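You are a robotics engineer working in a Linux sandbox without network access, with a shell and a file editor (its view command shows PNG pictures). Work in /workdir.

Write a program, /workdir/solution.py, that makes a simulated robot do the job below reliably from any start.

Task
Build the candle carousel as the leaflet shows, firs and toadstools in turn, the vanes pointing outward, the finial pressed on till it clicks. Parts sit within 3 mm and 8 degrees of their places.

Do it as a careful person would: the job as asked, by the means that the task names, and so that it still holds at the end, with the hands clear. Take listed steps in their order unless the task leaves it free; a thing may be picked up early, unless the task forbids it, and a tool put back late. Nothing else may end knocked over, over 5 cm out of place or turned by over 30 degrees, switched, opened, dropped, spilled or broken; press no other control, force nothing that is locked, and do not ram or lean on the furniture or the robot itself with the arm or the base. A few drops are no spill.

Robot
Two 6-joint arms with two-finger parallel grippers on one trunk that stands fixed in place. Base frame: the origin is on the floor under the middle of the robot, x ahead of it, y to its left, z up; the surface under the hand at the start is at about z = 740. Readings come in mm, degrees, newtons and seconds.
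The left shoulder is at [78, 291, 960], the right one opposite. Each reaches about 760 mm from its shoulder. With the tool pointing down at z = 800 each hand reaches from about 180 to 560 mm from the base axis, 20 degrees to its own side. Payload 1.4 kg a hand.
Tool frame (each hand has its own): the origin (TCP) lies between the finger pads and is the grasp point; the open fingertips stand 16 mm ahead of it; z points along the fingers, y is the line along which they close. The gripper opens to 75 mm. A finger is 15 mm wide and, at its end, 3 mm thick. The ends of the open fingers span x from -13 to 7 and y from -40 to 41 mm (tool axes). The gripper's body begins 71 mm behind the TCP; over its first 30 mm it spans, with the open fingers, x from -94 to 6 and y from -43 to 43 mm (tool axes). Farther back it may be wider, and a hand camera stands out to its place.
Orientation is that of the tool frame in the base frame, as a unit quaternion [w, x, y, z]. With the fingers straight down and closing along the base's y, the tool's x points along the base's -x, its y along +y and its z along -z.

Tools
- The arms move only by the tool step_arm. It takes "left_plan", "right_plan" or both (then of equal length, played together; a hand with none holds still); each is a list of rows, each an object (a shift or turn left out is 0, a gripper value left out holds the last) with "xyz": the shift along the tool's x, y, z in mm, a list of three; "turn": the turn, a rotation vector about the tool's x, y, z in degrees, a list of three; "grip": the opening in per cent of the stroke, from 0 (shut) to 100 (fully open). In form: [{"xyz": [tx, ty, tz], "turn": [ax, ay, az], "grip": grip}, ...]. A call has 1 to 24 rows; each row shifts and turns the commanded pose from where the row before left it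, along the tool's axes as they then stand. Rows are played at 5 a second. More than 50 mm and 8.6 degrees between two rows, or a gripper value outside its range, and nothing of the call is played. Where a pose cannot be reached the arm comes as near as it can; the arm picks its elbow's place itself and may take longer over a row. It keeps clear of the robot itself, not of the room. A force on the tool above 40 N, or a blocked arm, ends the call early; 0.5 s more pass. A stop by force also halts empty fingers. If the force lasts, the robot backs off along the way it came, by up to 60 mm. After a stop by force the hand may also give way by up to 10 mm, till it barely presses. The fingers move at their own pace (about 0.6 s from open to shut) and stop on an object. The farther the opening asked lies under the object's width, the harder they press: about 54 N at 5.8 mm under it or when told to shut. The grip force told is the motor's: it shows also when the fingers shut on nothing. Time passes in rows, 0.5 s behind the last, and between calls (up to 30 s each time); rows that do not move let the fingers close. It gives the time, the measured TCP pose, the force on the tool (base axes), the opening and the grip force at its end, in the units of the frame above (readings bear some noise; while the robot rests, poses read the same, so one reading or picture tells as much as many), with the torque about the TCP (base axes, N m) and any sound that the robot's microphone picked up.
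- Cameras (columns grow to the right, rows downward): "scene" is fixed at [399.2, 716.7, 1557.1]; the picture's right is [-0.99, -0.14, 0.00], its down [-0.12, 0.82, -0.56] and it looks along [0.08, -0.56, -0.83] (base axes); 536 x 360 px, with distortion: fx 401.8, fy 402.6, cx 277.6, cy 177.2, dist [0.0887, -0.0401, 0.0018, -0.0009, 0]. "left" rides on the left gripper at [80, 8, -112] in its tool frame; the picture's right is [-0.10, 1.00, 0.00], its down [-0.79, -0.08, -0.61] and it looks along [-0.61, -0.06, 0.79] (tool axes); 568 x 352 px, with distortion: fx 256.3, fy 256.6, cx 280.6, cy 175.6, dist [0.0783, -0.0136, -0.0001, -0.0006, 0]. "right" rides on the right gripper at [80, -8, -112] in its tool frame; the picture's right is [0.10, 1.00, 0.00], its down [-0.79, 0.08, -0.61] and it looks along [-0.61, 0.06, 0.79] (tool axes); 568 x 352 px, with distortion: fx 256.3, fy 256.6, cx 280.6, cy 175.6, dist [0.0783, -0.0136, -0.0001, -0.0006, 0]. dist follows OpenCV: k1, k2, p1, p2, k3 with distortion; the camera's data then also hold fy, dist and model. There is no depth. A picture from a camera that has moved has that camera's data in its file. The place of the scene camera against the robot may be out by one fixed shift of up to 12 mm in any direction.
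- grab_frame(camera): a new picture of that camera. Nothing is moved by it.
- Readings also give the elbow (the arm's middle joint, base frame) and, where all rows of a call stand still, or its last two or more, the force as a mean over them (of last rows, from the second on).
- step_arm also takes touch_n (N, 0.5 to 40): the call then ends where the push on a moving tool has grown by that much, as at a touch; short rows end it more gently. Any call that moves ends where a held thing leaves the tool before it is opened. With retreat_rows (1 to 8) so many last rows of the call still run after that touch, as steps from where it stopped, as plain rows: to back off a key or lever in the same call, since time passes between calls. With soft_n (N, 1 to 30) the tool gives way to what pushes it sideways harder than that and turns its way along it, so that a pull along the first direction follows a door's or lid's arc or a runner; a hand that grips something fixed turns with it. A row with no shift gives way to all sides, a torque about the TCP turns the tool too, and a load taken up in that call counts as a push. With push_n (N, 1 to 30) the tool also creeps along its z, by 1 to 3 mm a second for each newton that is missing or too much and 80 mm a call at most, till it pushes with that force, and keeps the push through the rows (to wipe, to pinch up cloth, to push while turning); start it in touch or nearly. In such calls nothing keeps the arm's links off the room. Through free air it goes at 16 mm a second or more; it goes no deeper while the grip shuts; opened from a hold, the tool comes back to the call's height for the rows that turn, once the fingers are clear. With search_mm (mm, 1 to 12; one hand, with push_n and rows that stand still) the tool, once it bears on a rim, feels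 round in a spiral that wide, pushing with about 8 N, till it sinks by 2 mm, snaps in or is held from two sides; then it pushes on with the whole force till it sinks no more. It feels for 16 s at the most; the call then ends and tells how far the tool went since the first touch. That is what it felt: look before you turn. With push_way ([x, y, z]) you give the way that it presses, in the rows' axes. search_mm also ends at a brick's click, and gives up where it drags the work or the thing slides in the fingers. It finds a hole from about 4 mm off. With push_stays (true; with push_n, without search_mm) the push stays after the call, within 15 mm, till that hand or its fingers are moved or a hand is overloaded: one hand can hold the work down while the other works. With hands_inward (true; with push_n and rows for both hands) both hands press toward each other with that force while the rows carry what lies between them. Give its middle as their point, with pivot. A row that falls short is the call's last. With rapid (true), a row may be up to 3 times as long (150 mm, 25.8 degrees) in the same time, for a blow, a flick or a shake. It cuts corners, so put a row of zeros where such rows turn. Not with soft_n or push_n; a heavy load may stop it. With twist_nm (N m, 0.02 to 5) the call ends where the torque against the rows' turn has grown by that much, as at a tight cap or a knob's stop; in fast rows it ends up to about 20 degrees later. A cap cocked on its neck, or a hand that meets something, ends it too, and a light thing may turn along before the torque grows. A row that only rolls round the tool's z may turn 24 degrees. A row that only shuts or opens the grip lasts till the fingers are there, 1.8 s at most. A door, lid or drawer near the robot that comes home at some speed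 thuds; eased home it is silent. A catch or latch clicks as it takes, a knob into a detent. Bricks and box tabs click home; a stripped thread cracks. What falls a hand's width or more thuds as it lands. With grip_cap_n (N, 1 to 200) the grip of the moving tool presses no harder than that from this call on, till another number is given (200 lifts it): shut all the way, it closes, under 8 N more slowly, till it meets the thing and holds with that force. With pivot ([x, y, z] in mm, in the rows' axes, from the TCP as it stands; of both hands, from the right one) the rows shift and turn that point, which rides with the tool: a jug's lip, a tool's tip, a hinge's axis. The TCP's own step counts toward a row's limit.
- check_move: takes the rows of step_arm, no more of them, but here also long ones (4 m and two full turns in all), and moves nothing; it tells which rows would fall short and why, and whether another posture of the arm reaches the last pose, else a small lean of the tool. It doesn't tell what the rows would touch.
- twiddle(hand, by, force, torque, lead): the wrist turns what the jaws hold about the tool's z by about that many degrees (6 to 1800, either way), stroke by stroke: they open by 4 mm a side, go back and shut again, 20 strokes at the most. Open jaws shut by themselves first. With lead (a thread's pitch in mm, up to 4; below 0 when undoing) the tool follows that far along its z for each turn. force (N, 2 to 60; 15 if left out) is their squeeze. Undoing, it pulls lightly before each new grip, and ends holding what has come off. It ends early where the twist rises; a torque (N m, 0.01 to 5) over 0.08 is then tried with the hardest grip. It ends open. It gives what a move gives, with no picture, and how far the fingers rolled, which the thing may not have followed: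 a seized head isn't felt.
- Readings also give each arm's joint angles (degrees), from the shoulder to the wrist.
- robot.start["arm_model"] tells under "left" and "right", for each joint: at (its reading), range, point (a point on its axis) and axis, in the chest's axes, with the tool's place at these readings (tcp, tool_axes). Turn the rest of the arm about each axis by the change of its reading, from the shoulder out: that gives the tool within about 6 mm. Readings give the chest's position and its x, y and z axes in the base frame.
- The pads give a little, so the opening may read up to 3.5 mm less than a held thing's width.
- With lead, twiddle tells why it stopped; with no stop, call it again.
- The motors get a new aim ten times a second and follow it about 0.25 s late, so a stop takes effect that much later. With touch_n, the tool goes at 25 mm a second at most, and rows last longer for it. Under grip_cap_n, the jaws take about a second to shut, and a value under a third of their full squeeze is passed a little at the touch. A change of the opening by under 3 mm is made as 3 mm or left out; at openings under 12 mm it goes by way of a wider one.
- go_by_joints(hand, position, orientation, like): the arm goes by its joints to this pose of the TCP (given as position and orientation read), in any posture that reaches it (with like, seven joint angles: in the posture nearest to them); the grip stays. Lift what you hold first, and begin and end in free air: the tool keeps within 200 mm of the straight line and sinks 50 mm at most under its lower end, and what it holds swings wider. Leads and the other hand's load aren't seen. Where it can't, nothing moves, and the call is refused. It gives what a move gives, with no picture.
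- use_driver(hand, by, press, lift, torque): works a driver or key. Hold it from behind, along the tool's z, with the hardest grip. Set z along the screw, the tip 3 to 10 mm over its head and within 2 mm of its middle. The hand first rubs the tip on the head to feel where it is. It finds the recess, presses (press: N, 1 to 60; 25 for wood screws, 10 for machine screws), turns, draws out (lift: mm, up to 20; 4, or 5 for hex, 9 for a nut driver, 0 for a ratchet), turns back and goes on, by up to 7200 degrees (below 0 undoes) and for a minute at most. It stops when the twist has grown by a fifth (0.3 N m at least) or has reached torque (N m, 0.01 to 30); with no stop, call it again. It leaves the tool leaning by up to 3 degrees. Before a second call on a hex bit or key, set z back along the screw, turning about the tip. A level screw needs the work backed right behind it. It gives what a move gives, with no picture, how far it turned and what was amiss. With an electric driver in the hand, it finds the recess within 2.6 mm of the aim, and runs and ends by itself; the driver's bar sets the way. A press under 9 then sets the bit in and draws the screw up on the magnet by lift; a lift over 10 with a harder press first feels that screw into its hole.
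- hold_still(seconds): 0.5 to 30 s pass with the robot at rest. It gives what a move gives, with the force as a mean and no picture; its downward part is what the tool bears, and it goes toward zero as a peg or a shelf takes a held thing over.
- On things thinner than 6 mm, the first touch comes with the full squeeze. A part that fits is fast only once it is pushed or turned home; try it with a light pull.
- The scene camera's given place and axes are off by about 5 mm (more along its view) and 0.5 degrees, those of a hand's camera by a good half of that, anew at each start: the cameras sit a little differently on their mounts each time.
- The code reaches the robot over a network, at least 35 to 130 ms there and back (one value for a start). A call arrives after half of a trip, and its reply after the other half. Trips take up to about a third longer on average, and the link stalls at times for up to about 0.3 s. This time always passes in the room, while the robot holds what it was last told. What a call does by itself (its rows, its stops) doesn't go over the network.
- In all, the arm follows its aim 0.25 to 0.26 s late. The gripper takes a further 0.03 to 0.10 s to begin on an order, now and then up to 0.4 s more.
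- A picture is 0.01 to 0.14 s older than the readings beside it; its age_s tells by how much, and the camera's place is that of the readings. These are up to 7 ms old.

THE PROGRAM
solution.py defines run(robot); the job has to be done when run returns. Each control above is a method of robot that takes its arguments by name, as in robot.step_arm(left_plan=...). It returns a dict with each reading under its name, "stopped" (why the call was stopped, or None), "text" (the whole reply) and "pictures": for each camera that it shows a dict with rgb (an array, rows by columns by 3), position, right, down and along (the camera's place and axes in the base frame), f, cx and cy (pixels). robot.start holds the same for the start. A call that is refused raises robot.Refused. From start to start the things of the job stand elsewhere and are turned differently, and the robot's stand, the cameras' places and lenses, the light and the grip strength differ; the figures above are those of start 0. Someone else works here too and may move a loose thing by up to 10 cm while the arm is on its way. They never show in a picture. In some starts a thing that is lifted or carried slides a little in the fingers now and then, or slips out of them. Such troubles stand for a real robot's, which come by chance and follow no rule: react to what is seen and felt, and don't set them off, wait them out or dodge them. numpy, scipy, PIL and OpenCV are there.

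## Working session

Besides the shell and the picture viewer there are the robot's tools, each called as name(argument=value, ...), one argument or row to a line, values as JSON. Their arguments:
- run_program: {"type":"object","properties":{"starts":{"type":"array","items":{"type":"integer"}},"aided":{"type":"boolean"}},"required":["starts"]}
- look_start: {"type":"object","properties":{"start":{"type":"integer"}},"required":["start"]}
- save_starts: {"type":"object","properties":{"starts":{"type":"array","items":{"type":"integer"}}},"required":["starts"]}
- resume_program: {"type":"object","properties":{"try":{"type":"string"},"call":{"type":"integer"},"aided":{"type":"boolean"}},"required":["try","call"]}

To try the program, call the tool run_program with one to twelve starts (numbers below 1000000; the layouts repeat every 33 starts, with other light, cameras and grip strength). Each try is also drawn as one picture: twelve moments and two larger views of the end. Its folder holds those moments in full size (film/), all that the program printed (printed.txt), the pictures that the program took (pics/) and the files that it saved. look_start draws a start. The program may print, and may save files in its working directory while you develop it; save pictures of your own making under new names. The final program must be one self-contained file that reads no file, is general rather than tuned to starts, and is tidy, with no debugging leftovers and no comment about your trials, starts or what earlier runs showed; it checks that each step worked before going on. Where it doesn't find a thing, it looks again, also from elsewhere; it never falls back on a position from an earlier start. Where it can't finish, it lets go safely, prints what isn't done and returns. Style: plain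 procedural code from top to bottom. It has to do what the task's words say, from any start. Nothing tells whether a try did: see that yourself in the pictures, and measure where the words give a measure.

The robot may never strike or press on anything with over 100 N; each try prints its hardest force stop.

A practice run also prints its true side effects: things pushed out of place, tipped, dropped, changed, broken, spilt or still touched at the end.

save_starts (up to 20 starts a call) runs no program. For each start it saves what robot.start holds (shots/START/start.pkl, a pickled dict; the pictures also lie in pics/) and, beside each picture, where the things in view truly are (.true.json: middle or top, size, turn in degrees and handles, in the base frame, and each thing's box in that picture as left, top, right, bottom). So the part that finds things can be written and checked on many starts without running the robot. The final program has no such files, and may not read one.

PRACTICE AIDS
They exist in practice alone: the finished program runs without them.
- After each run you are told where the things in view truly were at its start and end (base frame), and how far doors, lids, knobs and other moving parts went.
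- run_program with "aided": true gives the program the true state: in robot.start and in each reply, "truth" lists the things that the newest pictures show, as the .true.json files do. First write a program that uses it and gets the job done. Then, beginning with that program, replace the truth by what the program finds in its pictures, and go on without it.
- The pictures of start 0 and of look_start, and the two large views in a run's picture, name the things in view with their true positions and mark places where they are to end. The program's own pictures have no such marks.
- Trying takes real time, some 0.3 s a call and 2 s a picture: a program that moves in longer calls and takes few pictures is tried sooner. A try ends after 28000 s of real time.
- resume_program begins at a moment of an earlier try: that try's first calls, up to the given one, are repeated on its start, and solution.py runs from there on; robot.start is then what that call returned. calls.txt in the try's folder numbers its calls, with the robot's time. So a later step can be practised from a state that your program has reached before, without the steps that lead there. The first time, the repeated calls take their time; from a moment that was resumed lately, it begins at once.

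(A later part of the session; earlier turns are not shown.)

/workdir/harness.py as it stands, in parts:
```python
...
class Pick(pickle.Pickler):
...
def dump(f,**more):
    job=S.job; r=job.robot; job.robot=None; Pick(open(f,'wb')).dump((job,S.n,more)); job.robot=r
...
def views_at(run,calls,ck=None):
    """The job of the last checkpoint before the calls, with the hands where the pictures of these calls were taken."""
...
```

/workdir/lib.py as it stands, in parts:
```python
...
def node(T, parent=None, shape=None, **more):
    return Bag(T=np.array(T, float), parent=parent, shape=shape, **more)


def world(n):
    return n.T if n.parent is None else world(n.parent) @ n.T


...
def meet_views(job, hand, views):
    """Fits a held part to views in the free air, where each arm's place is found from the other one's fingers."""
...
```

View /workdir/v/a.png

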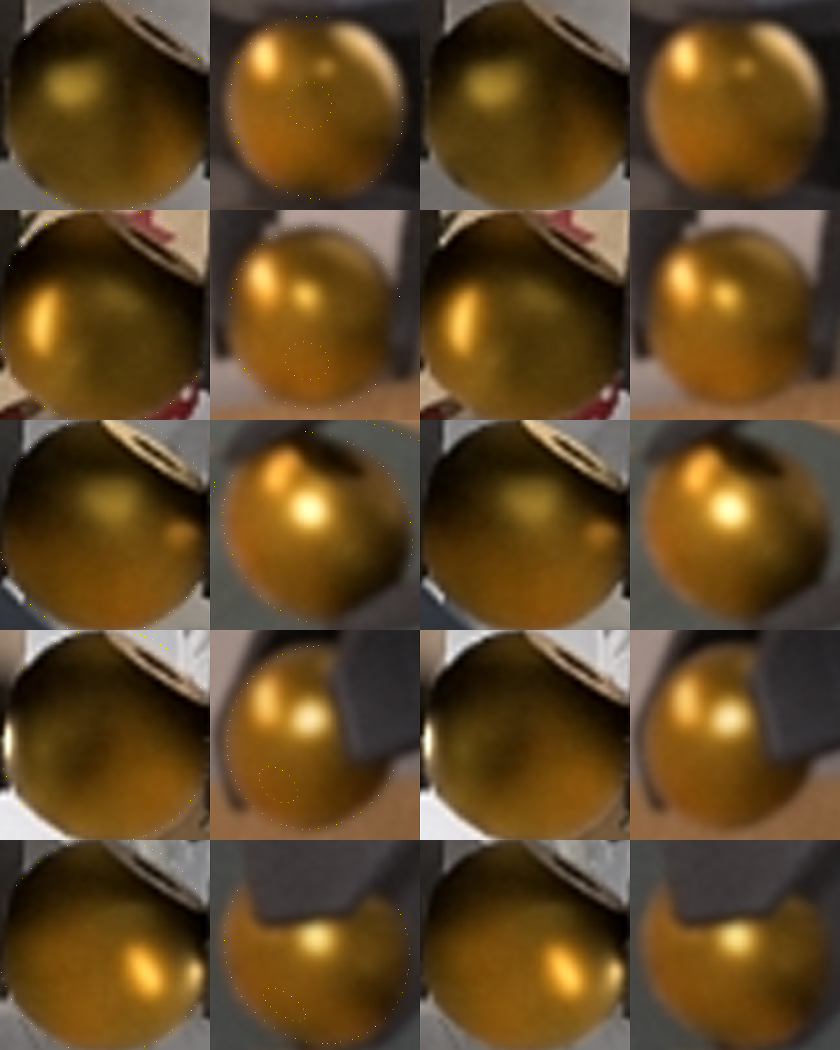

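```bash
cd /workdir; cat src/c_vision.py src/f_look.py
```

```text
# ---------------------------------------------------------------- matching shapes with pictures
# A node is a pose relative to its parent (or to the kit), with or without a shape.

def node(T, parent=None, shape=None, **more):
    return Bag(T=np.array(T, float), parent=parent, shape=shape, **more)


def world(n):
    return n.T if n.parent is None else world(n.parent) @ n.T


def set_world(n, T):
    n.T = T if n.parent is None else inv(world(n.parent)) @ T


def lineage(n):
    return [] if n is None else [id(n)] + lineage(n.parent)


def project(view, points):
    """Pixels of points that are given in the camera's frame."""
    xy = np.clip(points[..., :2] / np.maximum(points[..., 2:], 1), -1.6, 1.6)
    x, y = xy[..., 0], xy[..., 1]
    k1, k2, p1, p2 = view.distortion[:4]
    r = np.minimum(x * x + y * y, 2.6)
    gain = 1 + k1 * r + k2 * r * r
    return np.stack([x * gain + 2 * p1 * x * y + p2 * (r + 2 * x * x),
                     y * gain + p1 * (r + 2 * y * y) + 2 * p2 * x * y], -1) * view.focal + view.centre


def pixels(view, points):
    return project(view, apply(inv(world(view.camera)), points))


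def in_picture(view, uv, margin=4):
    return ((uv > margin) & (uv < view.size - 1 - margin)).all(-1)


def rays(view, uv):
    matrix = np.r_[np.c_[np.diag(view.focal), view.centre], [UP]]
    xy = cv2.undistortPoints(np.array(uv, float).reshape(-1, 1, 2), matrix, view.distortion)[:, 0]
    return unit(np.c_[xy, np.ones(len(xy))]) @ world(view.camera)[:3, :3].T


def eye(view):
    return world(view.camera)[:3, 3]


def sample(image, uv):
    return cv2.remap(image, uv.astype(np.float32), None, cv2.INTER_LINEAR, borderMode=cv2.BORDER_REPLICATE)


def hidden(origin, points, body, grow):
    """Which of the points a body, grown by so much, hides from the origin."""
    back = inv(world(body))
    origin = apply(back, origin)
    ways = apply(back, points) - origin
    lengths, ways = norm(ways), unit(ways)
    middles, radii = body.shape.middles - origin, body.shape.radii + grow
    along = ways @ middles.T
    ray, solid = np.nonzero(((middles ** 2).sum(1) - along ** 2 < radii ** 2) & (along - radii < lengths[:, None]))
    planes = body.shape.planes[solid]
    slope = np.einsum('nfj,nj->nf', planes[..., :3], ways[ray])
    meet = (grow - planes[..., :3] @ origin - planes[..., 3]) / np.where(abs(slope) < 1e-9, 1e-9, slope)
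    enter, leave = np.where(slope < 0, meet, 0).max(1), np.where(slope < 0, 1e9, meet).min(1)
    result = np.zeros(len(points), bool)
    result[ray[(enter > 0) & (enter < leave) & (enter < lengths[ray] - 0.2 - 4 * max(grow, 0))]] = True
    return result


def in_sight(origin, points, bodies, own=None):
    seen = np.ones(len(points), bool)
    ways = unit(points - origin)
    for body in bodies:
        middle = apply(world(body), body.shape.middle) - origin
        near = seen & (middle @ middle - (ways @ middle) ** 2 < (body.shape.radius + 3) ** 2)
        if near.any():
            seen[near] = ~hidden(origin, points[near], body, -0.15 if body is own else getattr(body, 'doubt', 0.3))
    return seen


def contour(view, body, scene, spacing=2.0):
    """The visible edge samples of a body in a view, about so many pixels apart."""
    edges = body.shape.edges
    to_camera = inv(world(view.camera)) @ world(body)
    to_eye = unit(inv(to_camera)[:3, 3] - edges[:, :3])
    left, right = (to_eye * edges[:, 6:9]).sum(1), (to_eye * edges[:, 9:12]).sum(1)
    index = np.nonzero(((left > 0) != (right > 0)) | ((edges[:, 14] > 0) & (left > 0.12) & (right > 0.12)))[0]
    points = apply(to_camera, edges[index, :3])
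    uv = project(view, points)
    tangent = 5 * (project(view, points + 0.2 * edges[index, 3:6] @ to_camera[:3, :3].T) - uv)
    usable = (points[:, 2] > 15) & in_picture(view, uv)
    run = np.cumsum(np.minimum(norm(tangent) * edges[index, 15] * usable, spacing)) / spacing
    usable &= np.diff(np.floor(np.r_[0, run + 1e-6])) > 0
    usable[usable] = in_sight(eye(view), apply(world(body), edges[index[usable], :3]), [*view.blockers, *scene], body)
    index, tangent = index[usable], unit(tangent[usable])
    return Bag(view=view, body=body, index=index, points=edges[index, :3], uv=uv[usable],
               normal=np.c_[-tangent[:, 1], tangent[:, 0]],
               left=np.where(left[index] > 0, edges[index, 12], ANY).astype(int),
               right=np.where(right[index] > 0, edges[index, 13], ANY).astype(int))


def nearby_edges(line, reach):
    """The likeliest picture edges across each sample of a contour: offsets in pixels, and scores from 0 to 1."""
    view, normal = line.view, line.normal[:, None]
    steps = np.arange(-reach - 2, reach + 2.01, 0.5)
    across = line.uv[:, None] + normal * steps[:, None]
    colours = sum(sample(view.image, across + k * normal[..., ::-1] * (1, -1)) for k in (-1, 0, 1)) / 3
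    change = colours[:, 5:-3] - colours[:, 3:-5]
    grey = change.mean(2)
    slope = np.sqrt(grey ** 2 + 3 * ((change - grey[..., None]) ** 2).sum(2))
    before, here, after = slope[:, :-2], slope[:, 1:-1], slope[:, 2:]
    contrast = here / (0.06 * colours[:, 5:-5].mean(2) + 3)
    scores = np.where((here >= before) & (here > after), contrast ** 2 / (1 + contrast ** 2), 0)
    if view.likeness is not None:
        for material, side in ((line.left, -1), (line.right, 1)):
            u, v = np.clip(np.round(across[:, 5:-5] + side * 1.8 * normal).astype(int), 0, view.size - 1).T
            scores = scores * (0.3 + 0.7 / 255 * view.likeness[material, v, u].T)
    offsets = steps[5:-5] + 0.25 * (before - after) / np.minimum(before - 2 * here + after, -1e-6)
    best = np.argsort(-scores, axis=1)[:, :4]
    return np.take_along_axis(offsets, best, 1), np.take_along_axis(scores, best, 1)


def spread(shift, tilt, T=np.eye(4)):
    """The covariance of a pose that is known within so many mm and degrees along the axes of T."""
    axes = np.kron(np.eye(2), T[:3, :3])
    return axes @ np.diag(np.r_[shift * np.ones(3), tilt * np.ones(3)] ** 2) @ axes.T


def loose(n, covariance, pivot=(0, 0, 0)):
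    """Lets a fit move a node from where it is now."""
    return Bag(node=n, weight=np.linalg.inv(covariance), pivot=pivot, prior=n.T.copy())


def fit(pairs, unknowns, scene, widths=(4, 2, 1.2), noise=1.5):
    """Moves the loose nodes until the edges of the (view, body) pairs lie on those of the pictures.

    The widths say how many pixels off the edges may be in each round. Returns the contours, each with how well
    its samples match, and the weight matrix of the result.
    """
    slots = {id(u.node): slice(6 * k, 6 * k + 6) for k, u in enumerate(unknowns)}
    size = 6 * len(unknowns)
    for width in widths:
        lines = [contour(view, body, scene, 2 if width < 2.5 else 3) for view, body in pairs]
        lines = [line for line in lines if len(line.uv) > 2]
        for line in lines:
            line.offsets, line.scores = nearby_edges(line, int(np.ceil(2 * width + 1)))
        for sigma in width * np.array([1, 1, 0.8, 0.65]):
            weight, pull = np.zeros((size, size)), np.zeros(size)
            pivots = {id(u.node): apply(world(u.node), u.pivot) for u in unknowns}
            for u in unknowns:
                slot = slots[id(u.node)]
                weight[slot, slot] = u.weight
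                pull[slot] = u.weight @ offset(world(u.node), world(node(u.prior, u.node.parent)), u.pivot)
            for line in lines:
                camera, places = world(line.view.camera), apply(world(line.body), line.points)
                seen = apply(inv(camera), places)
                misses = line.offsets - ((project(line.view, seen) - line.uv) * line.normal).sum(1)[:, None]
                odds = line.scores * np.exp(-0.5 * (misses / sigma) ** 2)
                line.match = odds.max(1)
                odds /= odds.sum(1, keepdims=True) + 0.15
                line.trust = odds.sum(1) / (noise * max(1, 0.7 * sigma)) ** 2
                line.miss = (odds * misses).sum(1) / (odds.sum(1) + 1e-9)
                gain = line.normal * line.view.focal / seen[:, 2:]
                line.way = np.c_[gain, -(gain * seen[:, :2]).sum(1) / seen[:, 2]] @ camera[:3, :3].T
                line.slopes = np.zeros((len(places), size))
                moving = lineage(line.body)
                for key in (set(moving) ^ set(lineage(line.view.camera))) & set(slots):
                    slope = np.c_[line.way, np.radians(np.cross(places - pivots[key], line.way))]
                    line.slopes[:, slots[key]] = slope if key in moving else -slope
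                weight += line.slopes.T * line.trust @ line.slopes
                pull += line.slopes.T * line.trust @ line.miss
            step = np.linalg.solve(weight, pull) if size else pull
            for u in sorted(unknowns, key=lambda u: -len(lineage(u.node))):
                set_world(u.node, nudged(world(u.node), step[slots[id(u.node)]], u.pivot))
    return lines, weight


def agreement(lines, body=None):
    """How well the contours (of one body) match their pictures, from 0 to 1, and how many samples say so."""
    match = np.concatenate([[]] + [line.match for line in lines if body is None or line.body is body])
    return match.sum() / max(len(match), 1), len(match)


# ---------------------------------------------------------------- looking

def ramp(value, low, high):
    return np.clip((value - low) / (high - low), 0, 1)


def colour_maps(view):
    """How much each pixel looks like each material, from 0 to 255. The mat's colour serves as the neutral grey."""
    r, g, b = cv2.split(np.log(view.image + 4) - np.float32(np.median(view.hand.greys, 0)))
    red = ramp(r - 2 * g + b, 0.08, 0.3) * ramp(r - g, 0.15, 0.35)
    green, gold = ramp(2 * g - r - b, 0.12, 0.35) * (1 - ramp(r - g, 0.05, 0.22)), ramp(g - b, 0.4, 0.75)
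    warm, plain, anything = ramp(r - b, 0.08, 0.25), (1 - red) * (1 - green), np.ones_like(r)
    pale = plain * (1 - ramp(r - b, 0.22, 0.38))
    maps = (warm * plain * (1 - ramp(g - b, 0.5, 0.9)), plain * (1 - warm), red, green,
            plain * (1 - ramp(g - b, 0.1, 0.3)), gold, anything, anything, pale, pale * ramp(g - np.median(g[g > 3.5]), 0, 0.2))
    return np.uint8(255 * np.array(maps))


def mat_colours(job, view):
    """A list with the logarithm of the mat's colour in a view; it is empty where too little of the mat shows."""
    points = block(np.arange(-200, 110, 14), np.arange(-390, 391, 14), 0)
    seen = apply(inv(world(view.camera)), points)
    uv = project(view, seen)
    good = in_picture(view, uv) & (seen[:, 2] > 50)
    good[good] = in_sight(eye(view), points[good], [*view.blockers, job.kit])
    if good.sum() < 100:
        return []
    logs = np.log(sample(view.image, uv[good][None])[0] + 4)
    return [np.median(logs - logs.mean(1, keepdims=True), 0)]


def take_picture(job, hand):
    picture = job.robot.grab_frame(camera=hand.name)['pictures'][hand.name]
    tool, second = hand.tool, other(job, hand)
    return Bag(hand=hand, tool=tool, camera=node(hand.mount, tool), rgb=picture['rgb'], likeness=None, ridges=None, marks=[],
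               image=cv2.GaussianBlur(picture['rgb'].astype(np.float32), (0, 0), 0.6),
               size=np.array(picture['rgb'].shape[1::-1]), focal=np.array([picture['f'], picture.get('fy', picture['f'])]),
               centre=np.array([picture['cx'], picture['cy']]), distortion=np.array(picture.get('dist', np.zeros(5))),
               blockers=[*gripper_nodes(hand, tool, 1.2, BODY), *gripper_nodes(second, second.tool, 3.5), job.stand])


def fit_mount(hand, views):
    """Finds where the camera sits on the gripper from the outlines of the fingers."""
    tool = node(np.eye(4))
    camera = node(hand.mount, tool)
    pairs = []
    for view in views:
        fingers = [node(finger.T, tool, finger.shape) for finger in view.blockers[:2]]
        pairs += [(Bag(**{**vars(view), 'camera': camera, 'blockers': fingers, 'likeness': None}), f) for f in fingers]
    fit(pairs, [loose(camera, spread(3, 0.15))], [], (8, 5, 3, 2, 1.5))
    hand.mount = camera.T


def mat_pattern(cell):
    """The kit as seen from above: 1 for wood, -1 for the mat and 0 where either may be."""
    x, y = np.meshgrid(np.arange(-330, 331, cell), np.arange(-330, 331, cell))
    pattern = np.where((x > MAT_X[0]) & (x < MAT_X[1]) & (abs(y) < 260), -1, 0)
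    wood = cKDTree(KIT.skin[KIT.skin[:, 2] > 3, :2]).query(np.dstack([x, y]), distance_upper_bound=cell)[0] < cell
    return np.where(wood, 2, pattern).astype(np.float32)


def mask_of(view, bodies, width=7):
    mask = np.zeros(view.rgb.shape[:2], np.uint8)
    for body in bodies:
        to_camera = inv(world(view.camera)) @ world(body)
        for solid in body.shape.solids:
            points = apply(to_camera, solid)
            if (points[:, 2] > 5).all():
                cv2.fillConvexPoly(mask, cv2.convexHull(project(view, points).round().astype(np.int32)), 1)
    return cv2.dilate(mask, np.ones((width, width), np.uint8)) > 0


def search_kit(hand, view, cell=6):
    """Finds the kit anywhere in a view, and sets the arm's origin and the view's tool pose by it."""
    red, _, blue = np.moveaxis(view.image, 2, 0)
    warmth = (red - blue) / (red + blue + 20)
    usable = ~mask_of(view, view.blockers[:3]) & (red + blue > 50)
    level = cv2.threshold(np.uint8(np.clip(warmth[usable], -0.2, 0.25) * 500 + 110), 0, 1, cv2.THRESH_OTSU)[0]
    woody = np.clip((warmth * 500 + 110 - level) / 25, -1, 1).astype(np.float32) * usable
    pattern = mat_pattern(cell)
    half = len(pattern) // 2
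    xs, ys = np.arange(-100, 1150, cell), np.arange(-700, 800, cell)
    ground = np.dstack([*np.meshgrid(xs, ys), np.full((len(ys), len(xs)), 760)])
    best = (-np.inf,)
    for tilt in np.transpose(grid((-4, 0, 4), (-4, 0, 4))):
        tool = nudged(hand.foot @ links(hand.q)[-1], np.r_[0, 0, 0, tilt, 0])
        points = apply(inv(tool @ hand.mount), ground)
        uv = project(view, points)
        plan = sample(woody, uv) * (in_picture(view, uv) & (points[..., 2] > 50))
        for yaw in range(-39, 40, 3):
            turned = cv2.warpAffine(pattern, cv2.getRotationMatrix2D((half, half), -yaw, 1), pattern.shape)
            _, score, _, (i, j) = cv2.minMaxLoc(cv2.matchTemplate(plan.astype(np.float32), turned, cv2.TM_CCORR))
            best = max(best, (score, tool, at(xs[i + half], ys[j + half], 749) @ spin(yaw)), key=lambda b: b[0])
    hand.origin, view.tool.T = inv(best[2]) @ hand.foot, inv(best[2]) @ best[1]


def place_stand(job):
    """Places the robot's stand by where the hands truly are when they read a pose in front of it."""
    known = [hand for hand in job.hands if hand.sightings]
    read = np.array([at(300, 250 * hand.side, 880) @ pointing(0, 10) for hand in known])
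    true = np.array([tool_pose(hand, solve_joints(inv(hand.foot) @ pose)) for hand, pose in zip(known, read)])
    ahead = np.cross(true[0, :3, 3] - true[1, :3, 3], UP) if len(known) == 2 else known[0].origin[:3, 0]
    heading = spin(np.degrees(np.arctan2(ahead[1], ahead[0])))
    job.stand.T = frame(true[:, :3, 3].mean(0)) @ heading @ frame(-read[:, :3, 3].mean(0))


def scene(job):
    return [job.kit, *job.parts]


def look(job, hand):
    """Takes a picture and finds from the kit in it where the camera truly was."""
    view = take_picture(job, hand)
    if hand.sightings:
        slopes = error_slopes(hand, hand.q[None])[1][0]
        doubt = slopes @ hand.doubt @ slopes.T + 2 * UNEXPLAINED
    else:
        fit_mount(hand, [view])
        view.camera.T = hand.mount
        search_kit(hand, view)
        doubt = spread(20, 3)
    view.likeness = colour_maps(view)
    prior, fits = view.tool.T, []
    for widening in (1, 6):
        view.tool.T = prior
        unknown = loose(view.tool, widening * doubt)
        widths = [w for w in (18, 12, 8, 5, 3) if w < 7.5 * np.sqrt(widening * np.trace(doubt[3:, 3:]))] + [2, 1.2]
        marks = [part for part in job.parts if part.steady or widening > 1 and all(part is not h.held for h in job.hands)]
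        lines, weight = fit([(view, body) for body in (job.kit, *marks)], [unknown], scene(job), widths)
        match, count = agreement(lines)
        fits.append(Bag(match=match * (count > 80), count=count, T=view.tool.T, weight=weight, news=weight - unknown.weight))
        if match > 0.58 and count > 300:
            break
    best = max(fits, key=lambda fit: (fit.match - 0.3) * np.sqrt(fit.count))
    view.found = best.match > 0.45
    view.tool.T, view.doubt = (best.T, np.linalg.inv(best.weight)) if view.found else (prior, 3 * doubt)
    DEBUG('look', hand.name, [(round(f.match, 2), f.count) for f in fits], offset(prior, view.tool.T), quiet=view.found)  #DEV
    if view.found:
        learn_errors(hand, best.T, best.news)
        place_stand(job)
    if view.found and len(hand.greys) < 12:
        hand.greys += mat_colours(job, view)
    return view


def pointing(heading, pitch, roll=0):
    """The tool's orientation: straight down, pitched forward, and headed so far to the left."""
    return spin(heading) @ spin(180 - np.asarray(pitch, float), Y) @ spin(roll)


def view_poses(hand, target, near, far, count=14000):
    """Many poses in reach from which the camera sees a target clear of its own fingers, and what it then sees."""
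    heading, pitch, roll, distance, ahead, across = RANDOM.uniform(
        (-180, -10, -12, near, -0.75, -0.75), (180, 72, 12, far, -0.28, 0.75), (count, 6)).T
    tools = pointing(heading, pitch, roll)
    ways = np.einsum('nij,nj->ni', tools[:, :3, :3], unit(np.c_[ahead, across, np.ones(count)]))
    tools[:, :3, 3] = target - distance[:, None] * ways - apply(tools, hand.mount[:3, 3])
    q = joints_for(hand, tools)
    good = (joint_room(q) > 2) & ((ahead > -0.42) | (abs(across) > 0.3 + hand.gap / 170))
    good[good] = own_room(q[good]) > 15
    base = apply(inv(tools[good] @ hand.mount), ring(90, 8, BASE_TOP))
    return Bag(q=q[good], ways=ways[good], distance=distance[good], across=abs(across[good]), tools=tools[good],
               base_hidden=(abs(base[..., :2]) > base[..., 2:] * (1.05, 0.65)).any(-1).mean(-1))


def go_and_look(job, hand, poses, cost, points, ignore=(), partner=(0,)):
    """Looks from the cheapest of the poses that is free, can be reached and has the points in sight, or gives None."""
    second = other(job, hand)
    bodies = [job.kit, job.stand, *[part for part in job.parts if part not in ignore],
              *gripper_nodes(second, second.tool, 3)]
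    ranks = np.unique(np.geomspace(1, len(cost) + 1, 900).astype(int))[:-1] - 1
    goals = (poses.q[k] for k in np.argsort(cost)[ranks]
             if in_sight(apply(poses.tools[k], hand.mount[:3, 3]), points, bodies).mean() >= 0.7)
    return look(job, hand) if visit(job, hand, goals, partner) else None


def find_kit(job, hand):
    """Looks over the table from up high until the kit is found."""
    for heading, pitch in ((-25, 20), (-10, 30), (-40, 25), (-25, 8)):
        pose = at(320, 190 * hand.side, 1000) @ pointing(heading * hand.side, pitch)
        follow(job, hand, [solve_joints(inv(hand.foot) @ pose)])
        view = look(job, hand)
        if view.found:
            return [view]
    raise Setback(f'the {hand.name} camera does not find the kit')


def look_at(job, hand, target, swing, near):
    """A slanting view of a place, from so many degrees round from the hand's shoulder, or None."""
    poses = view_poses(hand, target, near, near + 90)
    wanted = apply(spin(swing * hand.side), unit((target - hand.origin[:3, 3]) * (1, 1, 0))) * 0.6 - 0.8 * UP
    cost = angle(poses.ways, wanted) + 0.15 * poses.distance + 30 * poses.across + 99 * (poses.tools[:, 2, 3] < 200)
    there = [part for part in job.parts if norm((world(part)[:3, 3] - target)[:2]) < 90]
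    return go_and_look(job, hand, poses, cost, target + ring(30, 6, 35), there)


def look_round(job, place, hand=None):
    """Views of a place, and of the table under it, from several sides."""
    hand = hand or min(job.hands, key=lambda hand: norm(hand.origin[:3, 3] - place) + 999 * bool(hand.held))
    rest(job, other(job, hand))
    target = np.r_[place[:2], min(0.6 * place[2], 100)]
    views = [look_at(job, hand, target, swing + RANDOM.uniform(-15, 15), 290) for swing in (-70, -25, 25, 70)]
    return [view for view in views if view is not None and view.found]


def look_at_part(job, hand, part):
    """A list with a view in which nothing hides a part, if there is one."""
    rest(job, other(job, hand))
    middle = apply(world(part), part.shape.middle)
    poses = view_poses(hand, middle, 200, 340)
    cost = 0.2 * poses.distance + 30 * poses.across + 0.5 * abs(angle(poses.ways, -UP) - 55) + 25 * poses.base_hidden
    view = go_and_look(job, hand, poses, cost, middle + np.r_[ring(6, 4, -8), ring(6, 4, 8)], [part])
    return [view] if view is not None and view.found else []


SURVEY = np.array([(-20, 100, -10), (90, 120, 20), (90, 350, -15), (-40, 370, 25), (-150, 240, 45), (-200, 380, 70),
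                   (-170, 120, 10), (-170, 350, -30), (0, 420, -50), (-60, 230, -45), (-200, 200, -80), (-225, 20, 20)])


def survey(job, hand, scatter):
    """Views that cover this hand's half of the table from several sides."""
    views = [look_at(job, hand, np.array([x, y * hand.side, 0]), swing, 325)
             for x, y, swing in SURVEY + scatter * RANDOM.normal(size=SURVEY.shape)]
    rest(job, hand)
    return [view for view in views if view is not None and view.found]


def new_job(robot):
    job = Bag(robot=robot, kit=node(np.eye(4), shape=KIT), parts=[], last_seen=None, surveys=0, setbacks=0,
              clicked=False, unsure=False, stand=node(at(-480, -70, -749), shape=STAND, doubt=6),
              leaflet=leaflet_on(block(170, (-380, 380), TABLE_Z), X),
              hands=[new_hand(robot.start, 'left', 1), new_hand(robot.start, 'right', -1)])
    record(job, robot.start)
    return job
```

```bash
cd /workdir; cat src/g_find.py; cat dev.py
```

```text
# ---------------------------------------------------------------- finding the parts
# Each kind has a mark: a patch of colour with its area in mm2, the point on the part that it stands for, and how far
# that point may be from the patch's middle. The rests are the part's own directions that are up as it stands or lies.

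def mark(material, areas, point, slack, *rests):
    return Bag(material=material, areas=areas, point=np.array(point, float), slack=slack, rests=unit([UP, *rests]))


MARKS = dict(turntable=mark(BRIGHT, (1200, 8500), (0, 0, 33.8), 14, UP, (5, 0, 9), (5, 0, 9), (9, 0, -4)),
             beam=mark(RED, (500, 5000), (0, 0, 4.5), 24, UP, UP, (0, 5, 8), Y),
             hub=mark(RED, (150, 1500), (0, 0, 18), 22, UP, (5, 0, 9), (5, 0, 9), (6, 0, -8)),
             candle=mark(RED, (100, 1200), (0, 0, 32), 5, X),
             toadstool=mark(RED, (100, 750), (0, 0, 32.5), 3, (4, 0, 1), (1, 0, -1)),
             fir=mark(GREEN, (100, 1000), (0, 0, 31), 3, (5, 0, -1), (3, 0, 1)),
             finial=mark(GOLD, (120, 600), (0, 0, BALL), 3),
             vane=mark(RED, (8, 190), apply(BLADE, (56, 0, 0)), 2, (8, -95, 31), (8, -95, 31), (15, -99, 0),
                       (-7, -45, 89), (-25, -60, 76), (-10, 41, -91), (8, 94, -33), (15, 99, 0)),
             pillar=mark(WOOD, (300, 2600), (0, 0, 60), 12, X))
HOMES = dict(candle=CANDLE_RACK, pillar=PILLAR_RACK)
SURE, LIKELY = 0.58, 0.44
FLIPPED_VANE, FLIPPED_BEAM = BLADE @ spin(180, X) @ inv(BLADE), at(0, 0, 9) @ spin(180, X)


def on_table(points):
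    """Whether points are where a part may be."""
    return ((points > (-290, -560, TABLE_Z - 6)) & (points < (220, 560, 135))).all(-1)


def blobs(job, view, key):
    """The rays to the patches in a view that may be a mark, and the patches' solid angles."""
    mask = (view.likeness[key.material] > 110) & ~mask_of(view, view.blockers[:3] + job.parts, 5)
    count, labels, stats, middles = cv2.connectedComponentsWithStats(np.uint8(mask))
    vivid = np.bincount(labels[view.likeness[key.material] > 200], minlength=count) > 1
    ways = rays(view, np.nan_to_num(middles))
    sizes = stats[:, 4] * (ways @ world(view.camera)[:3, 2]) ** 3 / view.focal.prod()
    reach = (eye(view)[2] - 25) / np.maximum(-ways[:, 2], 0.01)
    keep = (on_table(eye(view) + reach[:, None] * ways) & vivid & (reach < 700)
            & (sizes * reach ** 2 > 0.7 * key.areas[0]) & (sizes * reach ** 2 < 2 * key.areas[1]))
    return ways[keep], sizes[keep]


def anchors(job, views, key):
    """Places where rays to a mark's colour meet, those that the most views agree on first."""
    found = [blobs(job, view, key) for view in views]
    ways, sizes = (np.concatenate(column) for column in zip(*found))
    owner = np.repeat(np.arange(len(views)), [len(size) for _, size in found])
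    eyes = np.array([eye(view) for view in views])[owner]
    i, j = np.nonzero((owner[:, None] < owner) & (ways @ ways.T < np.cos(np.radians(7))))
    across = np.cross(ways[i], ways[j])
    reach = (np.cross(eyes[j] - eyes[i], ways[j]) * across).sum(1) / (across ** 2).sum(1)
    points = eyes[i] + reach[:, None] * ways[i]
    points = points[on_table(points) & (abs(((eyes[j] - eyes[i]) * unit(across)).sum(1)) < 1.5 * key.slack + 1)]
    reach = points @ ways.T - (eyes * ways).sum(1)
    misses = norm(points[:, None] - eyes - reach[..., None] * ways)
    fitting = (reach > 30) & (sizes * reach ** 2 > key.areas[0]) & (sizes * reach ** 2 < key.areas[1])
    votes = fitting * np.maximum(0, 1 - (misses / (2 * key.slack + 1.5)) ** 2)
    places = []
    while len(points) and len(places) < 40 and votes.sum(1).max() > 1.2:
        best = votes.sum(1).argmax()
        flats = votes[best, :, None, None] * (np.eye(3) - ways[:, :, None] * ways[:, None])
        place = np.linalg.solve(flats.sum(0), np.einsum('nij,nj->i', flats, eyes))
        witnesses = len(views_of(job, views, place, len(views)))
        if witnesses > 1 and on_table(place) and job.leaflet.query(place)[0] > 12:
            places.append((votes[best].sum() / (witnesses + 3), place))
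        votes *= np.where(votes[best] > 0, 0.6, 1) * (norm(points - points[best]) > 1.2 * key.slack + 8)[:, None]
    return [place for _, place in sorted(places, key=lambda entry: -entry[0])]


def ridge_maps(view):
    """For eight directions, how near each pixel is to a picture edge that faces that way, from 0 to 255."""
    if view.ridges is None:
        grey = view.image.mean(2, keepdims=True)
        mixed = np.concatenate([grey, np.sqrt(3) * (view.image - grey)], 2) / np.float32(1)
        dx, dy = (cv2.Sobel(mixed.astype(np.float32), -1, k, 1 - k, scale=1 / 8) for k in (1, 0))
        xx, xy, yy = (dx * dx).sum(2), (dx * dy).sum(2), (dy * dy).sum(2)
        contrast = (xx + yy) / (0.06 * grey[..., 0] + 3) ** 2
        facing = np.arctan2(2 * xy, xx - yy)
        maps = [contrast / (1 + contrast) * ramp(np.cos(facing - k * np.pi / 4), 0.3, 0.85) for k in range(8)]
        view.ridges = np.array([cv2.GaussianBlur(cv2.dilate(np.uint8(255 * m), None), (0, 0), 1) for m in maps])
    return view.ridges


def explained(job, view):
    """The pixels of a view that show a gripper or an edge of a known thing."""
    mask = np.zeros(view.rgb.shape[:2], np.uint8)
    for body in scene(job):
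        u, v = contour(view, body, [body], 1).uv.round().astype(int).T
        mask[v, u] = 1
    return (cv2.dilate(mask, np.ones((5, 5), np.uint8)) > 0) | mask_of(view, view.blockers)


def rate(views, body, poses, count):
    """A quick score for many poses of a shape, from about so many of its edge samples in each view."""
    total, weight = np.zeros(len(poses)), np.full(len(poses), 1e-6)
    for view in views:
        ridges, to_camera = ridge_maps(view), inv(world(view.camera)) @ poses
        edges = body.edges[RANDOM.permutation(len(body.edges))]
        eyes = inv(to_camera)[:, :3, 3]

        def showing(rows, origins):
            left, right = (origins @ n.T > (n * rows[:, :3]).sum(1) for n in (rows[:, 6:9], rows[:, 9:12]))
            return left, right, (left != right) | (left & (rows[:, 14] > 0))

        edges = edges[:int(count / showing(edges, eyes[:8])[2].mean())]
        left, right, shows = showing(edges, eyes)
        pose, row = np.nonzero(shows)
        R = to_camera[pose, :3, :3]
        points = np.einsum('nij,nj->ni', R, edges[row, :3]) + to_camera[pose, :3, 3]
        uv = project(view, points)
        tangent = np.einsum('nij,nj->ni', R, edges[row, 3:6])
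        tangent = tangent[:, :2] - tangent[:, 2:] * points[:, :2] / points[:, 2:]
        normal = unit(tangent)[:, ::-1] * (-1, 1)
        (u, v), (ul, vl), (ur, vr) = (np.clip(uv + k * normal + 0.5, 0, view.size - 1).astype(int).T for k in (0, -2, 2))
        colour = np.minimum(view.likeness[np.where(left[pose, row], edges[row, 12], ANY).astype(int), vl, ul],
                            view.likeness[np.where(right[pose, row], edges[row, 13], ANY).astype(int), vr, ur]) / 255
        ridge = ridges[np.round(np.arctan2(normal[:, 1], normal[:, 0]) * 8 / np.pi).astype(int) % 8, v, u] / 255
        length, seen = norm(tangent) * edges[row, 15], in_picture(view, uv) & ~view.covered[v, u]
        total += np.bincount(pose, length * np.where(seen, (0.2 + 0.8 * colour) * (0.3 + 0.7 * ridge), 0.3), len(poses))
        weight += np.bincount(pose, length, len(poses))
    return total / weight


def ground_gap(body, poses):
    """How high above the mat or the table a shape's lowest point is."""
    points = apply(poses, body.corners[::1 + len(body.corners) // 60])
    return (points[..., 2] - floor_height(points)).min(-1)


def likely_poses(views, kind, place, slack):
    """The best few poses of a kind with its mark near a place or, with more slack than the mark's, its middle."""
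    key, body = MARKS[kind], SHAPES[kind]
    count = 20000 if slack > key.slack and kind == 'vane' else 6000 if kind == 'vane' or slack > 10 else 1200
    ups = key.rests[RANDOM.integers(len(key.rests), size=count)]
    wobble = RANDOM.normal(size=(count, 3)) * RANDOM.choice([1, 1, 8, 8, 25], (count, 1)) * (kind != 'finial')
    poses = (frame(place + RANDOM.normal(size=(count, 3)) * slack * (0.6 if slack > 10 else 0.4))
             @ spin(RANDOM.uniform(0, 360, count)) @ turn(wobble) @ tilt(ups, UP)
             @ frame(-(body.middle if slack > key.slack else key.point)))
    if slack > 10:
        poses[:, 2, 3] -= ground_gap(body, poses)
    return narrowed(views, kind, poses, slack, grounded=True)


def narrowed(views, kind, poses, slack, grounded):
    """The best few distinct ones of many poses of a kind, by a search that narrows round by round."""
    key, body = MARKS[kind], SHAPES[kind]
    for keep, samples, size in ((150, 20, 1), (60, 40, 0.6), (30, 70, 0.35), (30, 120, 0)):
        gaps = ground_gap(body, poses)
        poses, gaps = poses[gaps > -6], gaps[gaps > -6]
        if not len(poses):
            return []
        scores = rate(views, body, poses, samples) - 0.04 * grounded * ramp(abs(gaps), 2, 8)
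        poses = poses[np.argsort(-scores)[:keep]]
        if size:
            steps = RANDOM.normal(size=(9, len(poses), 6)) * size * np.repeat([1 + slack / 8, 6 * (kind != 'finial')], 3)
            poses = np.r_[poses, nudged(poses, steps, key.point).reshape(-1, 4, 4)]
    distinct = []
    for pose in poses:
        if all(difference(kind, pose, known) > 7 for known in distinct):
            distinct.append(pose)
    return distinct[:3]


def difference(kind, a, b):
    """How far apart two poses of a part are, in mm, leaving out turns that don't change its form."""
    points = dict(vane=[(0, 0, 0), (70, 0, 20)], beam=[(-80, 0, 4.5), (80, 0, 4.5)], finial=[(0, 0, BALL)])
    points = np.array(points.get(kind, [(0, 0, 0), 2 * SHAPES[kind].middle * UP]), float)
    return min(norm(apply(a, points) - apply(b, points[::way])).max() for way in ((1, -1) if kind == 'beam' else (1,)))


def views_of(job, views, place, most, own=None):
    """The nearest views that have a place in sight."""
    def sees(view):
        seen = apply(inv(world(view.camera)), place + ring(10, 4, 6))
        bodies = [*view.blockers, *[body for body in scene(job) if body is not own]]
        return (seen[:, 2].min() > 30 and in_picture(view, project(view, seen)).all()
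                and in_sight(eye(view), place + ring(10, 4, 6), bodies).sum() > 1)

    return sorted(filter(sees, views), key=lambda view: norm(eye(view) - place))[:most]


def new_part(kind, T):
    return node(T, shape=SHAPES[kind], kind=kind, steady=False, seat=None, hole_seen=False, studied=False)


def refine(job, part, views, doubt, widths):
    """Fits a part to views. Returns how well it matches them, leaving out the worst view of every three."""
    bodies = [body for body in scene(job) if body is not part] + [part]
    lines = fit([(view, part) for view in views], [loose(part, doubt, MARKS[part.kind].point)], bodies, widths)[0]
    return agreement(sorted(lines, key=lambda line: line.match.mean())[len(lines) // 3:])[0]


def levelled(kind, pose):
    """The nearest upright pose of a part, with its mark in the same place."""
    way = unit(np.cross(pose[:3, 2], UP))
    return nudged(pose, np.r_[0, 0, 0, way * angle(pose[:3, 2], UP)], MARKS[kind].point)


def is_possible(job, part):
    """Whether a part is on the table, and inside other things by no more than its peg."""
    points = apply(part.T, part.shape.skin[::1 + len(part.shape.skin) // 200])
    inside = (points[:, 2] < floor_height(points) - 2) | (job.leaflet.query(points)[0] < 12)
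    for body in scene(job):
        local, planes = apply(inv(world(body)), points), body.shape.planes
        inside |= (planes[..., :3] @ local.T + planes[..., 3:]).max(1).min(0) < 0.5
    return inside.mean() < (0.3 if part.kind in HOMES else 0.15) and on_table(apply(part.T, part.shape.middle))


def best_at(job, views, kind, place, slack):
    """The part of a kind that best explains the views of a place, or None."""
    views, best = views_of(job, views, place, 6), None
    poses = likely_poses(views[:5], kind, place, slack) if len(views) > 1 else []
    for pose in poses + [pose @ FLIPPED_VANE for pose in poses[:2] if kind == 'vane']:
        part = new_part(kind, pose)
        part.match = refine(job, part, views, spread(4, 0.01 if kind == 'finial' else 8), (4, 2.5, 1.5))
        if (best is None or part.match > best.match) and is_possible(job, part):
            best = part
    if best is None:
        return None
    if kind == 'beam' and best.T[2, 2] < 0:
        best.T = best.T @ FLIPPED_BEAM
    if angle(best.T[:3, 2], UP) < 22:
        upright = new_part(kind, levelled(kind, best.T))
        upright.match = refine(job, upright, views, spread(3, (0.1, 0.1, 3)), (2.5, 1.5))
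        lies_flat = kind == 'beam' and upright.match > SURE and abs(ground_gap(upright.shape, upright.T)) < 1.5
        best = upright if lies_flat or upright.match > best.match - 0.025 else best
    return best


def ground_map(job, views, points, value):
    """The mean of a value that the views' pixels have at points, where no known thing is in the way."""
    total, weight = np.zeros(points.shape[:2]), np.full(points.shape[:2], 0.5)
    for view in views:
        seen = apply(inv(world(view.camera)), points)
        uv = project(view, seen)
        free = np.float32(~mask_of(view, view.blockers + scene(job), 5) & ~view.covered)
        trust = sample(free, uv) * in_picture(view, uv) * (seen[..., 2] > 30) / (1 + (norm(seen) / 500) ** 8)
        total, weight = total + trust * sample(np.float32(value(view)), uv), weight + trust
    return total / weight


def ground_points(xs, ys, height):
    points = np.dstack([*np.meshgrid(xs, ys), np.zeros((len(ys), len(xs)))])
    return points + (floor_height(points) + height)[..., None] * UP


def leftovers(job, views):
    """The places where the views show edges that no known thing explains, the plainest first."""
    points = ground_points(np.arange(-260, 220, 4), np.arange(-520, 521, 4), 8)
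    score = ground_map(job, views, points, lambda view: ramp(1.0 * ridge_maps(view).max(0), 50, 150))
    clear = job.leaflet.query(points)[0] > 20
    score, places = cv2.GaussianBlur(score * clear * on_table(points), (0, 0), 2.5), []
    while len(places) < 16 and score.max() > 0.1:
        places.append(points.reshape(-1, 3)[score.argmax()])
        score[norm(points - places[-1]) < 45] = 0
    return places


def find_leaflet(job, views):
    """Finds the foot of the leaflet, where the bare table ends, and puts its leaning face on that."""
    points = ground_points(np.arange(135, 360, 3), np.arange(-390, 391, 10), 0)
    pale = ground_map(job, views, points, lambda view: view.likeness[PALE] / 255) > 0.4
    feet = points[np.arange(len(points)), pale.argmax(1)][pale.any(1)]
    if len(feet) > 10:
        pairs = feet[RANDOM.integers(len(feet), size=(200, 2))]
        ways = unit(pairs[:, 1] - pairs[:, 0] + 1e-3 * Y)
        on_line = norm(np.cross(feet - pairs[:, :1], ways[:, None])) < 5
        feet, back = feet[on_line[on_line.sum(1).argmax()]], np.cross(ways[on_line.sum(1).argmax()], UP)
        ends = feet.mean(0) + np.outer((-1, 1), unit(feet[-1] - feet[0])) * max(210, 420 - norm(feet[-1] - feet[0]) / 2)
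        job.leaflet = leaflet_on(ends, back * np.sign(back[0]))
        job.feet = feet  #DEV


def is_taken(job, place):
    return any(gap_to(body.shape, apply(inv(world(body)), place[None])) < 1 for body in scene(job))


def missing(job, kind):
    return COUNTS[kind] - sum(part.kind == kind for part in job.parts)


def accept(job, part):
    """Adds a part that was found, unless all of its kind are known or its place is taken."""
    taken = [p for p in job.parts if p.kind == part.kind and difference(p.kind, world(p), part.T) < 16]
    if missing(job, part.kind) and not taken and is_possible(job, part):
        job.parts.append(part)


def search_places(job, views, kind, places, slack):
    """Adds the parts of a kind that the views plainly show near the places. Returns those that they may show."""
    doubtful = []
    for place in places:
        if missing(job, kind) and (slack > 10 or not is_taken(job, place)):
            part = best_at(job, views, kind, place, slack)
            FOUND(kind, place, part)  #DEV
            if part is not None and part.match > SURE:
                accept(job, part)
            elif part is not None and part.match > LIKELY:
                doubtful.append(part)
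    return doubtful


def find_threaded_beam(job, views):
    """Finds a beam that hangs on the spindle."""
    views = views_of(job, views, 45 * X + 105 * UP, 3) + views_of(job, views, -45 * X + 105 * UP, 3)
    if len(views) > 1 and missing(job, 'beam') and seated(job, 'turntable'):
        for view in views:
            view.covered = mask_of(view, view.blockers)
        heights, spins, tilts = RANDOM.uniform((60, 0, -12), (140, 180, 12), (4000, 3)).T
        for pose in narrowed(views, 'beam', frame(np.outer(heights, UP)) @ spin(spins) @ spin(tilts, Y), 4, False):
            part = new_part('beam', pose)
            part.match = refine(job, part, views, spread(2, 5), (4, 2.5, 1.5))
            if part.match > SURE and norm(part.T[:2, 3]) < 8:
                accept(job, part)


def find_parts(job, views):
    """Finds the parts that aren't known yet: on seats, in racks, by their marks, and last by any edges left over.

    Returns the finds that it is less sure of, the best first.
    """
    find_seated(job, views)
    find_threaded_beam(job, views)
    for kind, homes in HOMES.items():
        for home in homes[:len(homes) * bool(missing(job, kind))]:
            part = new_part(kind, home)
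            near = views_of(job, views, apply(home, MARKS[kind].point), 6)
            part.match = refine(job, part, near, spread(1.5, 1), (3, 1.5))
            if part.match > LIKELY and not is_taken(job, apply(part.T, MARKS[kind].point)):
                job.parts.append(part)
    doubtful = []
    for by_mark in (True, False):
        for kind in ('candle', 'toadstool', 'fir', 'finial', 'vane', 'turntable', 'hub', 'beam', 'pillar'):
            if missing(job, kind):
                for view in views:
                    view.covered = explained(job, view)
                places = anchors(job, views, MARKS[kind])[:14] if by_mark else leftovers(job, views)
                doubtful += search_places(job, views, kind, places, MARKS[kind].slack if by_mark else 30)
    return sorted(doubtful, key=lambda part: -part.match)


def search(job):
    """Looks for the parts that aren't known: round the place where one was lost, or else all over the table."""
    if job.last_seen is not None:
        place, job.last_seen = job.last_seen, None
        views = look_round(job, place)
        if len(views) > 1:
            find_parts(job, views)
        return
    views = []
    for hand in job.hands:
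        if other(job, hand).sightings:
            rest(job, other(job, hand))
        views += [] if hand.sightings else find_kit(job, hand)
        views += survey(job, hand, 25 * bool(job.surveys))
    for view in views:
        view.covered = explained(job, view)
    if not job.surveys:
        find_leaflet(job, views)
    job.surveys += 1
    for part in find_parts(job, views):
        accept(job, part)
    DEBUG('survey', len(views), [k for k in COUNTS if missing(job, k)], [(p.kind, round(p.match, 2)) for p in job.parts if p.match < .58])  #DEV
"""Development helpers: recording, replaying, drawing."""
import pickle,glob,os,time,sys,json
import lib
from lib import *
from mont import mont
np.set_printoptions(precision=2,suppress=True,linewidth=170)
class Rec:
    """Wraps a robot (or replays a record first) and logs all calls."""
    def __init__(s,robot=None,replay=None,upto=None,out='rec.pkl'):
        s.robot=robot; s.log=[]; s.old=[]; s.t=0
        if replay:
            R=load(replay); s.start=R[0]; s.old=R[1:][:upto]
        else: s.start=robot.start
        s.f=open(out,'wb') if robot else None
        if s.f: pickle.dump(s.start,s.f)
        s.Refused=robot.Refused if robot else type('Refused',(Exception,),{})
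    def __getattr__(s,name):
        def call(**kw):
            n=len(s.log)
            if n<len(s.old):
                nm,k,r=s.old[n]
                if nm!=name: raise EOFError(f'replay diverged at {n}: {nm} vs {name}')
            elif s.robot is None: raise EOFError('end of record')
            else:
                t=time.time()
                try: r=getattr(s.robot,name)(**kw)
                except s.Refused as e: r=('refused',str(e))
                s.t+=time.time()-t
            s.log.append((name,kw,r))
            if s.f: pickle.dump(s.log[-1],s.f); s.f.flush()
            if isinstance(r,tuple): raise s.Refused(r[1])
            return r
        return call
def rundir(x):
    if isinstance(x,str) and os.path.isdir(x): return x
    D=sorted(glob.glob('/workdir/runs/*_start*'),key=lambda s:int(os.path.basename(s).split('_')[0]))
    return D[x] if x<0 else [d for d in D if int(os.path.basename(d).split('_')[0])==x][0]
def load(x=-1):
    R=[]
    with open(rundir(x)+'/rec.pkl','rb') as f:
        while True:
            try: R.append(pickle.load(f))
            except (EOFError,pickle.UnpicklingError): return R
def draw(v,bodies,scene=None,s=2,col=(0,255,255),img=None,flip=True):
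    im=cv2.resize(cv2.cvtColor(v.rgb,cv2.COLOR_RGB2BGR),None,fx=s,fy=s,interpolation=cv2.INTER_CUBIC) if img is None else img
    for b in bodies:
        c=contour(v,b,bodies if scene is None else scene,3/s)
        for p in np.round((c.uv+.5)*s-.5).astype(int): im[p[1],p[0]]=col
    return im[::-1,::-1].copy() if flip else im
def crop(v,p,r=40,size=300,bodies=(),scene=None,gain=1):
    s=size/(2*r); c=pixels(v,np.array(p,float))
    M=np.array([[-s,0,size/2+s*c[0]],[0,-s,size/2+s*c[1]]])
    im=cv2.warpAffine(cv2.cvtColor(v.rgb,cv2.COLOR_RGB2BGR),M,(size,size),flags=cv2.INTER_CUBIC); im=np.uint8(np.clip(im*float(gain),0,255))
    for b in bodies:
        for q in np.round(np.c_[contour(v,b,bodies if scene is None else scene,1).uv,np.ones(len(contour(v,b,bodies if scene is None else scene,1).uv))]@M.T).astype(int):
            if (q>=0).all() and (q<size).all(): im[q[1],q[0]]=(0,255,255)
    return im
def show(ims,cols=3,s=1,out='/workdir/v/a.png'): mont(ims,out,cols,s)
def replay_survey(x):
    R=Rec(replay=rundir(x)); job=new_job(R); V=[]
    for name,kw,r in R.old:
        if name=='step_arm': record(job,r)
        elif name=='grab_frame':
            job.robot=Bag(grab_frame=lambda camera:r); v=look(job,job.hands[kw['camera']=='right']); v.truth=r.get('truth'); V.append(v)
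    return job,V
KINDS={'spindle turntable':'turntable','fir figure':'fir','toadstool figure':'toadstool','turned pillar':'pillar','top beam':'beam','small candle':'candle','fan hub':'hub','fan vane':'vane','glitter finial':'finial'}
def kit_true(truth):
    c=sorted([t['centre'] for t in truth if t['name']=='small candle'],key=lambda c:c[1]); c=np.array(c); d=c[-1]-c[0]
    return frame((*c.mean(0)[:2],749))@spin(np.degrees(np.arctan2(-d[0],d[1])))@at(163.3,0)
def truth_parts(truth,K=None):
    K=kit_true(truth) if K is None else K; P=[]
    for t in truth:
        k=KINDS[t['name']]; sh=SHAPES[k]
        P.append(node(inv(K)@frame(t['centre'])@spin(t['yaw'])@frame(-sh.middle),shape=sh,kind=k,steady=False,tilt=t['tilt'],views=[]))
    return P
def layout_truth(s):
    T={}
    for c in ['scene','left','right']:
        for t in json.load(open(f'/workdir/shots/{s%33}/pics/000_{c}.true.json'))['things']: T[(t['name'],tuple(t['centre']))]=t
    return list(T.values())
def fake_job(s):
    st=pickle.load(open(f'/workdir/shots/{s}/start.pkl','rb')); job=new_job(Bag(start=st)); tr=layout_truth(s); K=kit_true(tr)
    job.parts=truth_parts(tr); job.stand.T=inv(K); job.leaflet=leaflet_on(block(200, (-380, 380), TABLE_Z), X)
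    for h in job.hands: h.origin=inv(K)@h.foot; h.q=h.aim=REST*(h.side,1,1,1,1,1)
    return job
def describe(g): 
    z=g.T[:3,2]; return f'at{apply(g.T,(0,0,0))} w{g.width} tilt{angle(z,-UP):.0f}'
def motions(x):
    """(hand, aims of the rows, reading before, reading after) of each step_arm call"""
    R=load(x); job=new_job(Bag(start=R[0])); aim={h.name:links(h.q)[-1] for h in job.hands}; out=[]
    for name,kw,r in R[1:]:
        if name!='step_arm' or isinstance(r,tuple): continue
        for h in job.hands:
            if h.name+'_plan' in kw:
                P=[aim[h.name]]
                for row in kw[h.name+'_plan']: P.append(P[-1]@frame(row.get('xyz',(0,0,0)))@turn(row.get('turn',(0,0,0))))
                aim[h.name]=P[-1]; q=h.q; record(job,r); out.append((h.name,solve_joints(np.array(P)),q,h.q))
    return out
def cache_survey(d):
    s=int(d.split('start')[-1]); job,V=replay_survey(d); job.robot=None
    for v in V: v.image=None; v.likeness=None
    pickle.dump((job,V),open(f'/workdir/ds/{s%33}.pkl','wb'))
def survey_of(s):
    job,V=pickle.load(open(f'/workdir/ds/{s%33}.pkl','rb')); job.kit.shape=KIT; job.leaflet=leaflet_on(block(170, (-380, 380), TABLE_Z), X)
    for v in V: v.image=cv2.GaussianBlur(v.rgb.astype(np.float32),(0,0),0.6); v.likeness=colour_maps(v)
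    job.views=[v for v in V if v.found]; return job
```

```bash
cd /workdir; export OMP_NUM_THREADS=1 OPENBLAS_NUM_THREADS=1; cat > th.py <<'E'
"""Collects the pairs of views in which a held finial was shown."""
from harness import *
out=[]
for d in sorted(glob.glob('runs/029_*'))+sorted(glob.glob('runs/027_*')):
    calls=[int(f[-13:-9]) for f in sorted(glob.glob(d+'/dbg*_hole.png'))]
    for n in calls[:60]:
        try:
            job,V=views_at(d,[n,n-1]); h=[h for h in job.hands if h.held][0]
            if V[0].hand is not h: print('?',d,n); continue
            T0=h.held.T.copy(); m=meet_views(job,h,V)
        except Exception as e: print(d,n,repr(e)); continue
        for v in V:
            out.append(Bag(run=d[-3:],n=n,own=v.hand is h,rgb=v.rgb,camera=node(world(v.camera)),size=v.size,focal=v.focal,centre=v.centre,distortion=v.distortion,T=world(h.held),tool=world(h.tool),m=m,
                 blockers=[node(world(b),None,b.shape,doubt=b.doubt) for b in v.blockers[:6]]))
Pick(open('holes.pkl','wb')).dump(out); print(len(out))
E
time python th.py | tail -5
```

```text
182
real	0m44.521s
user	0m43.379s
sys	0m0.463s
```

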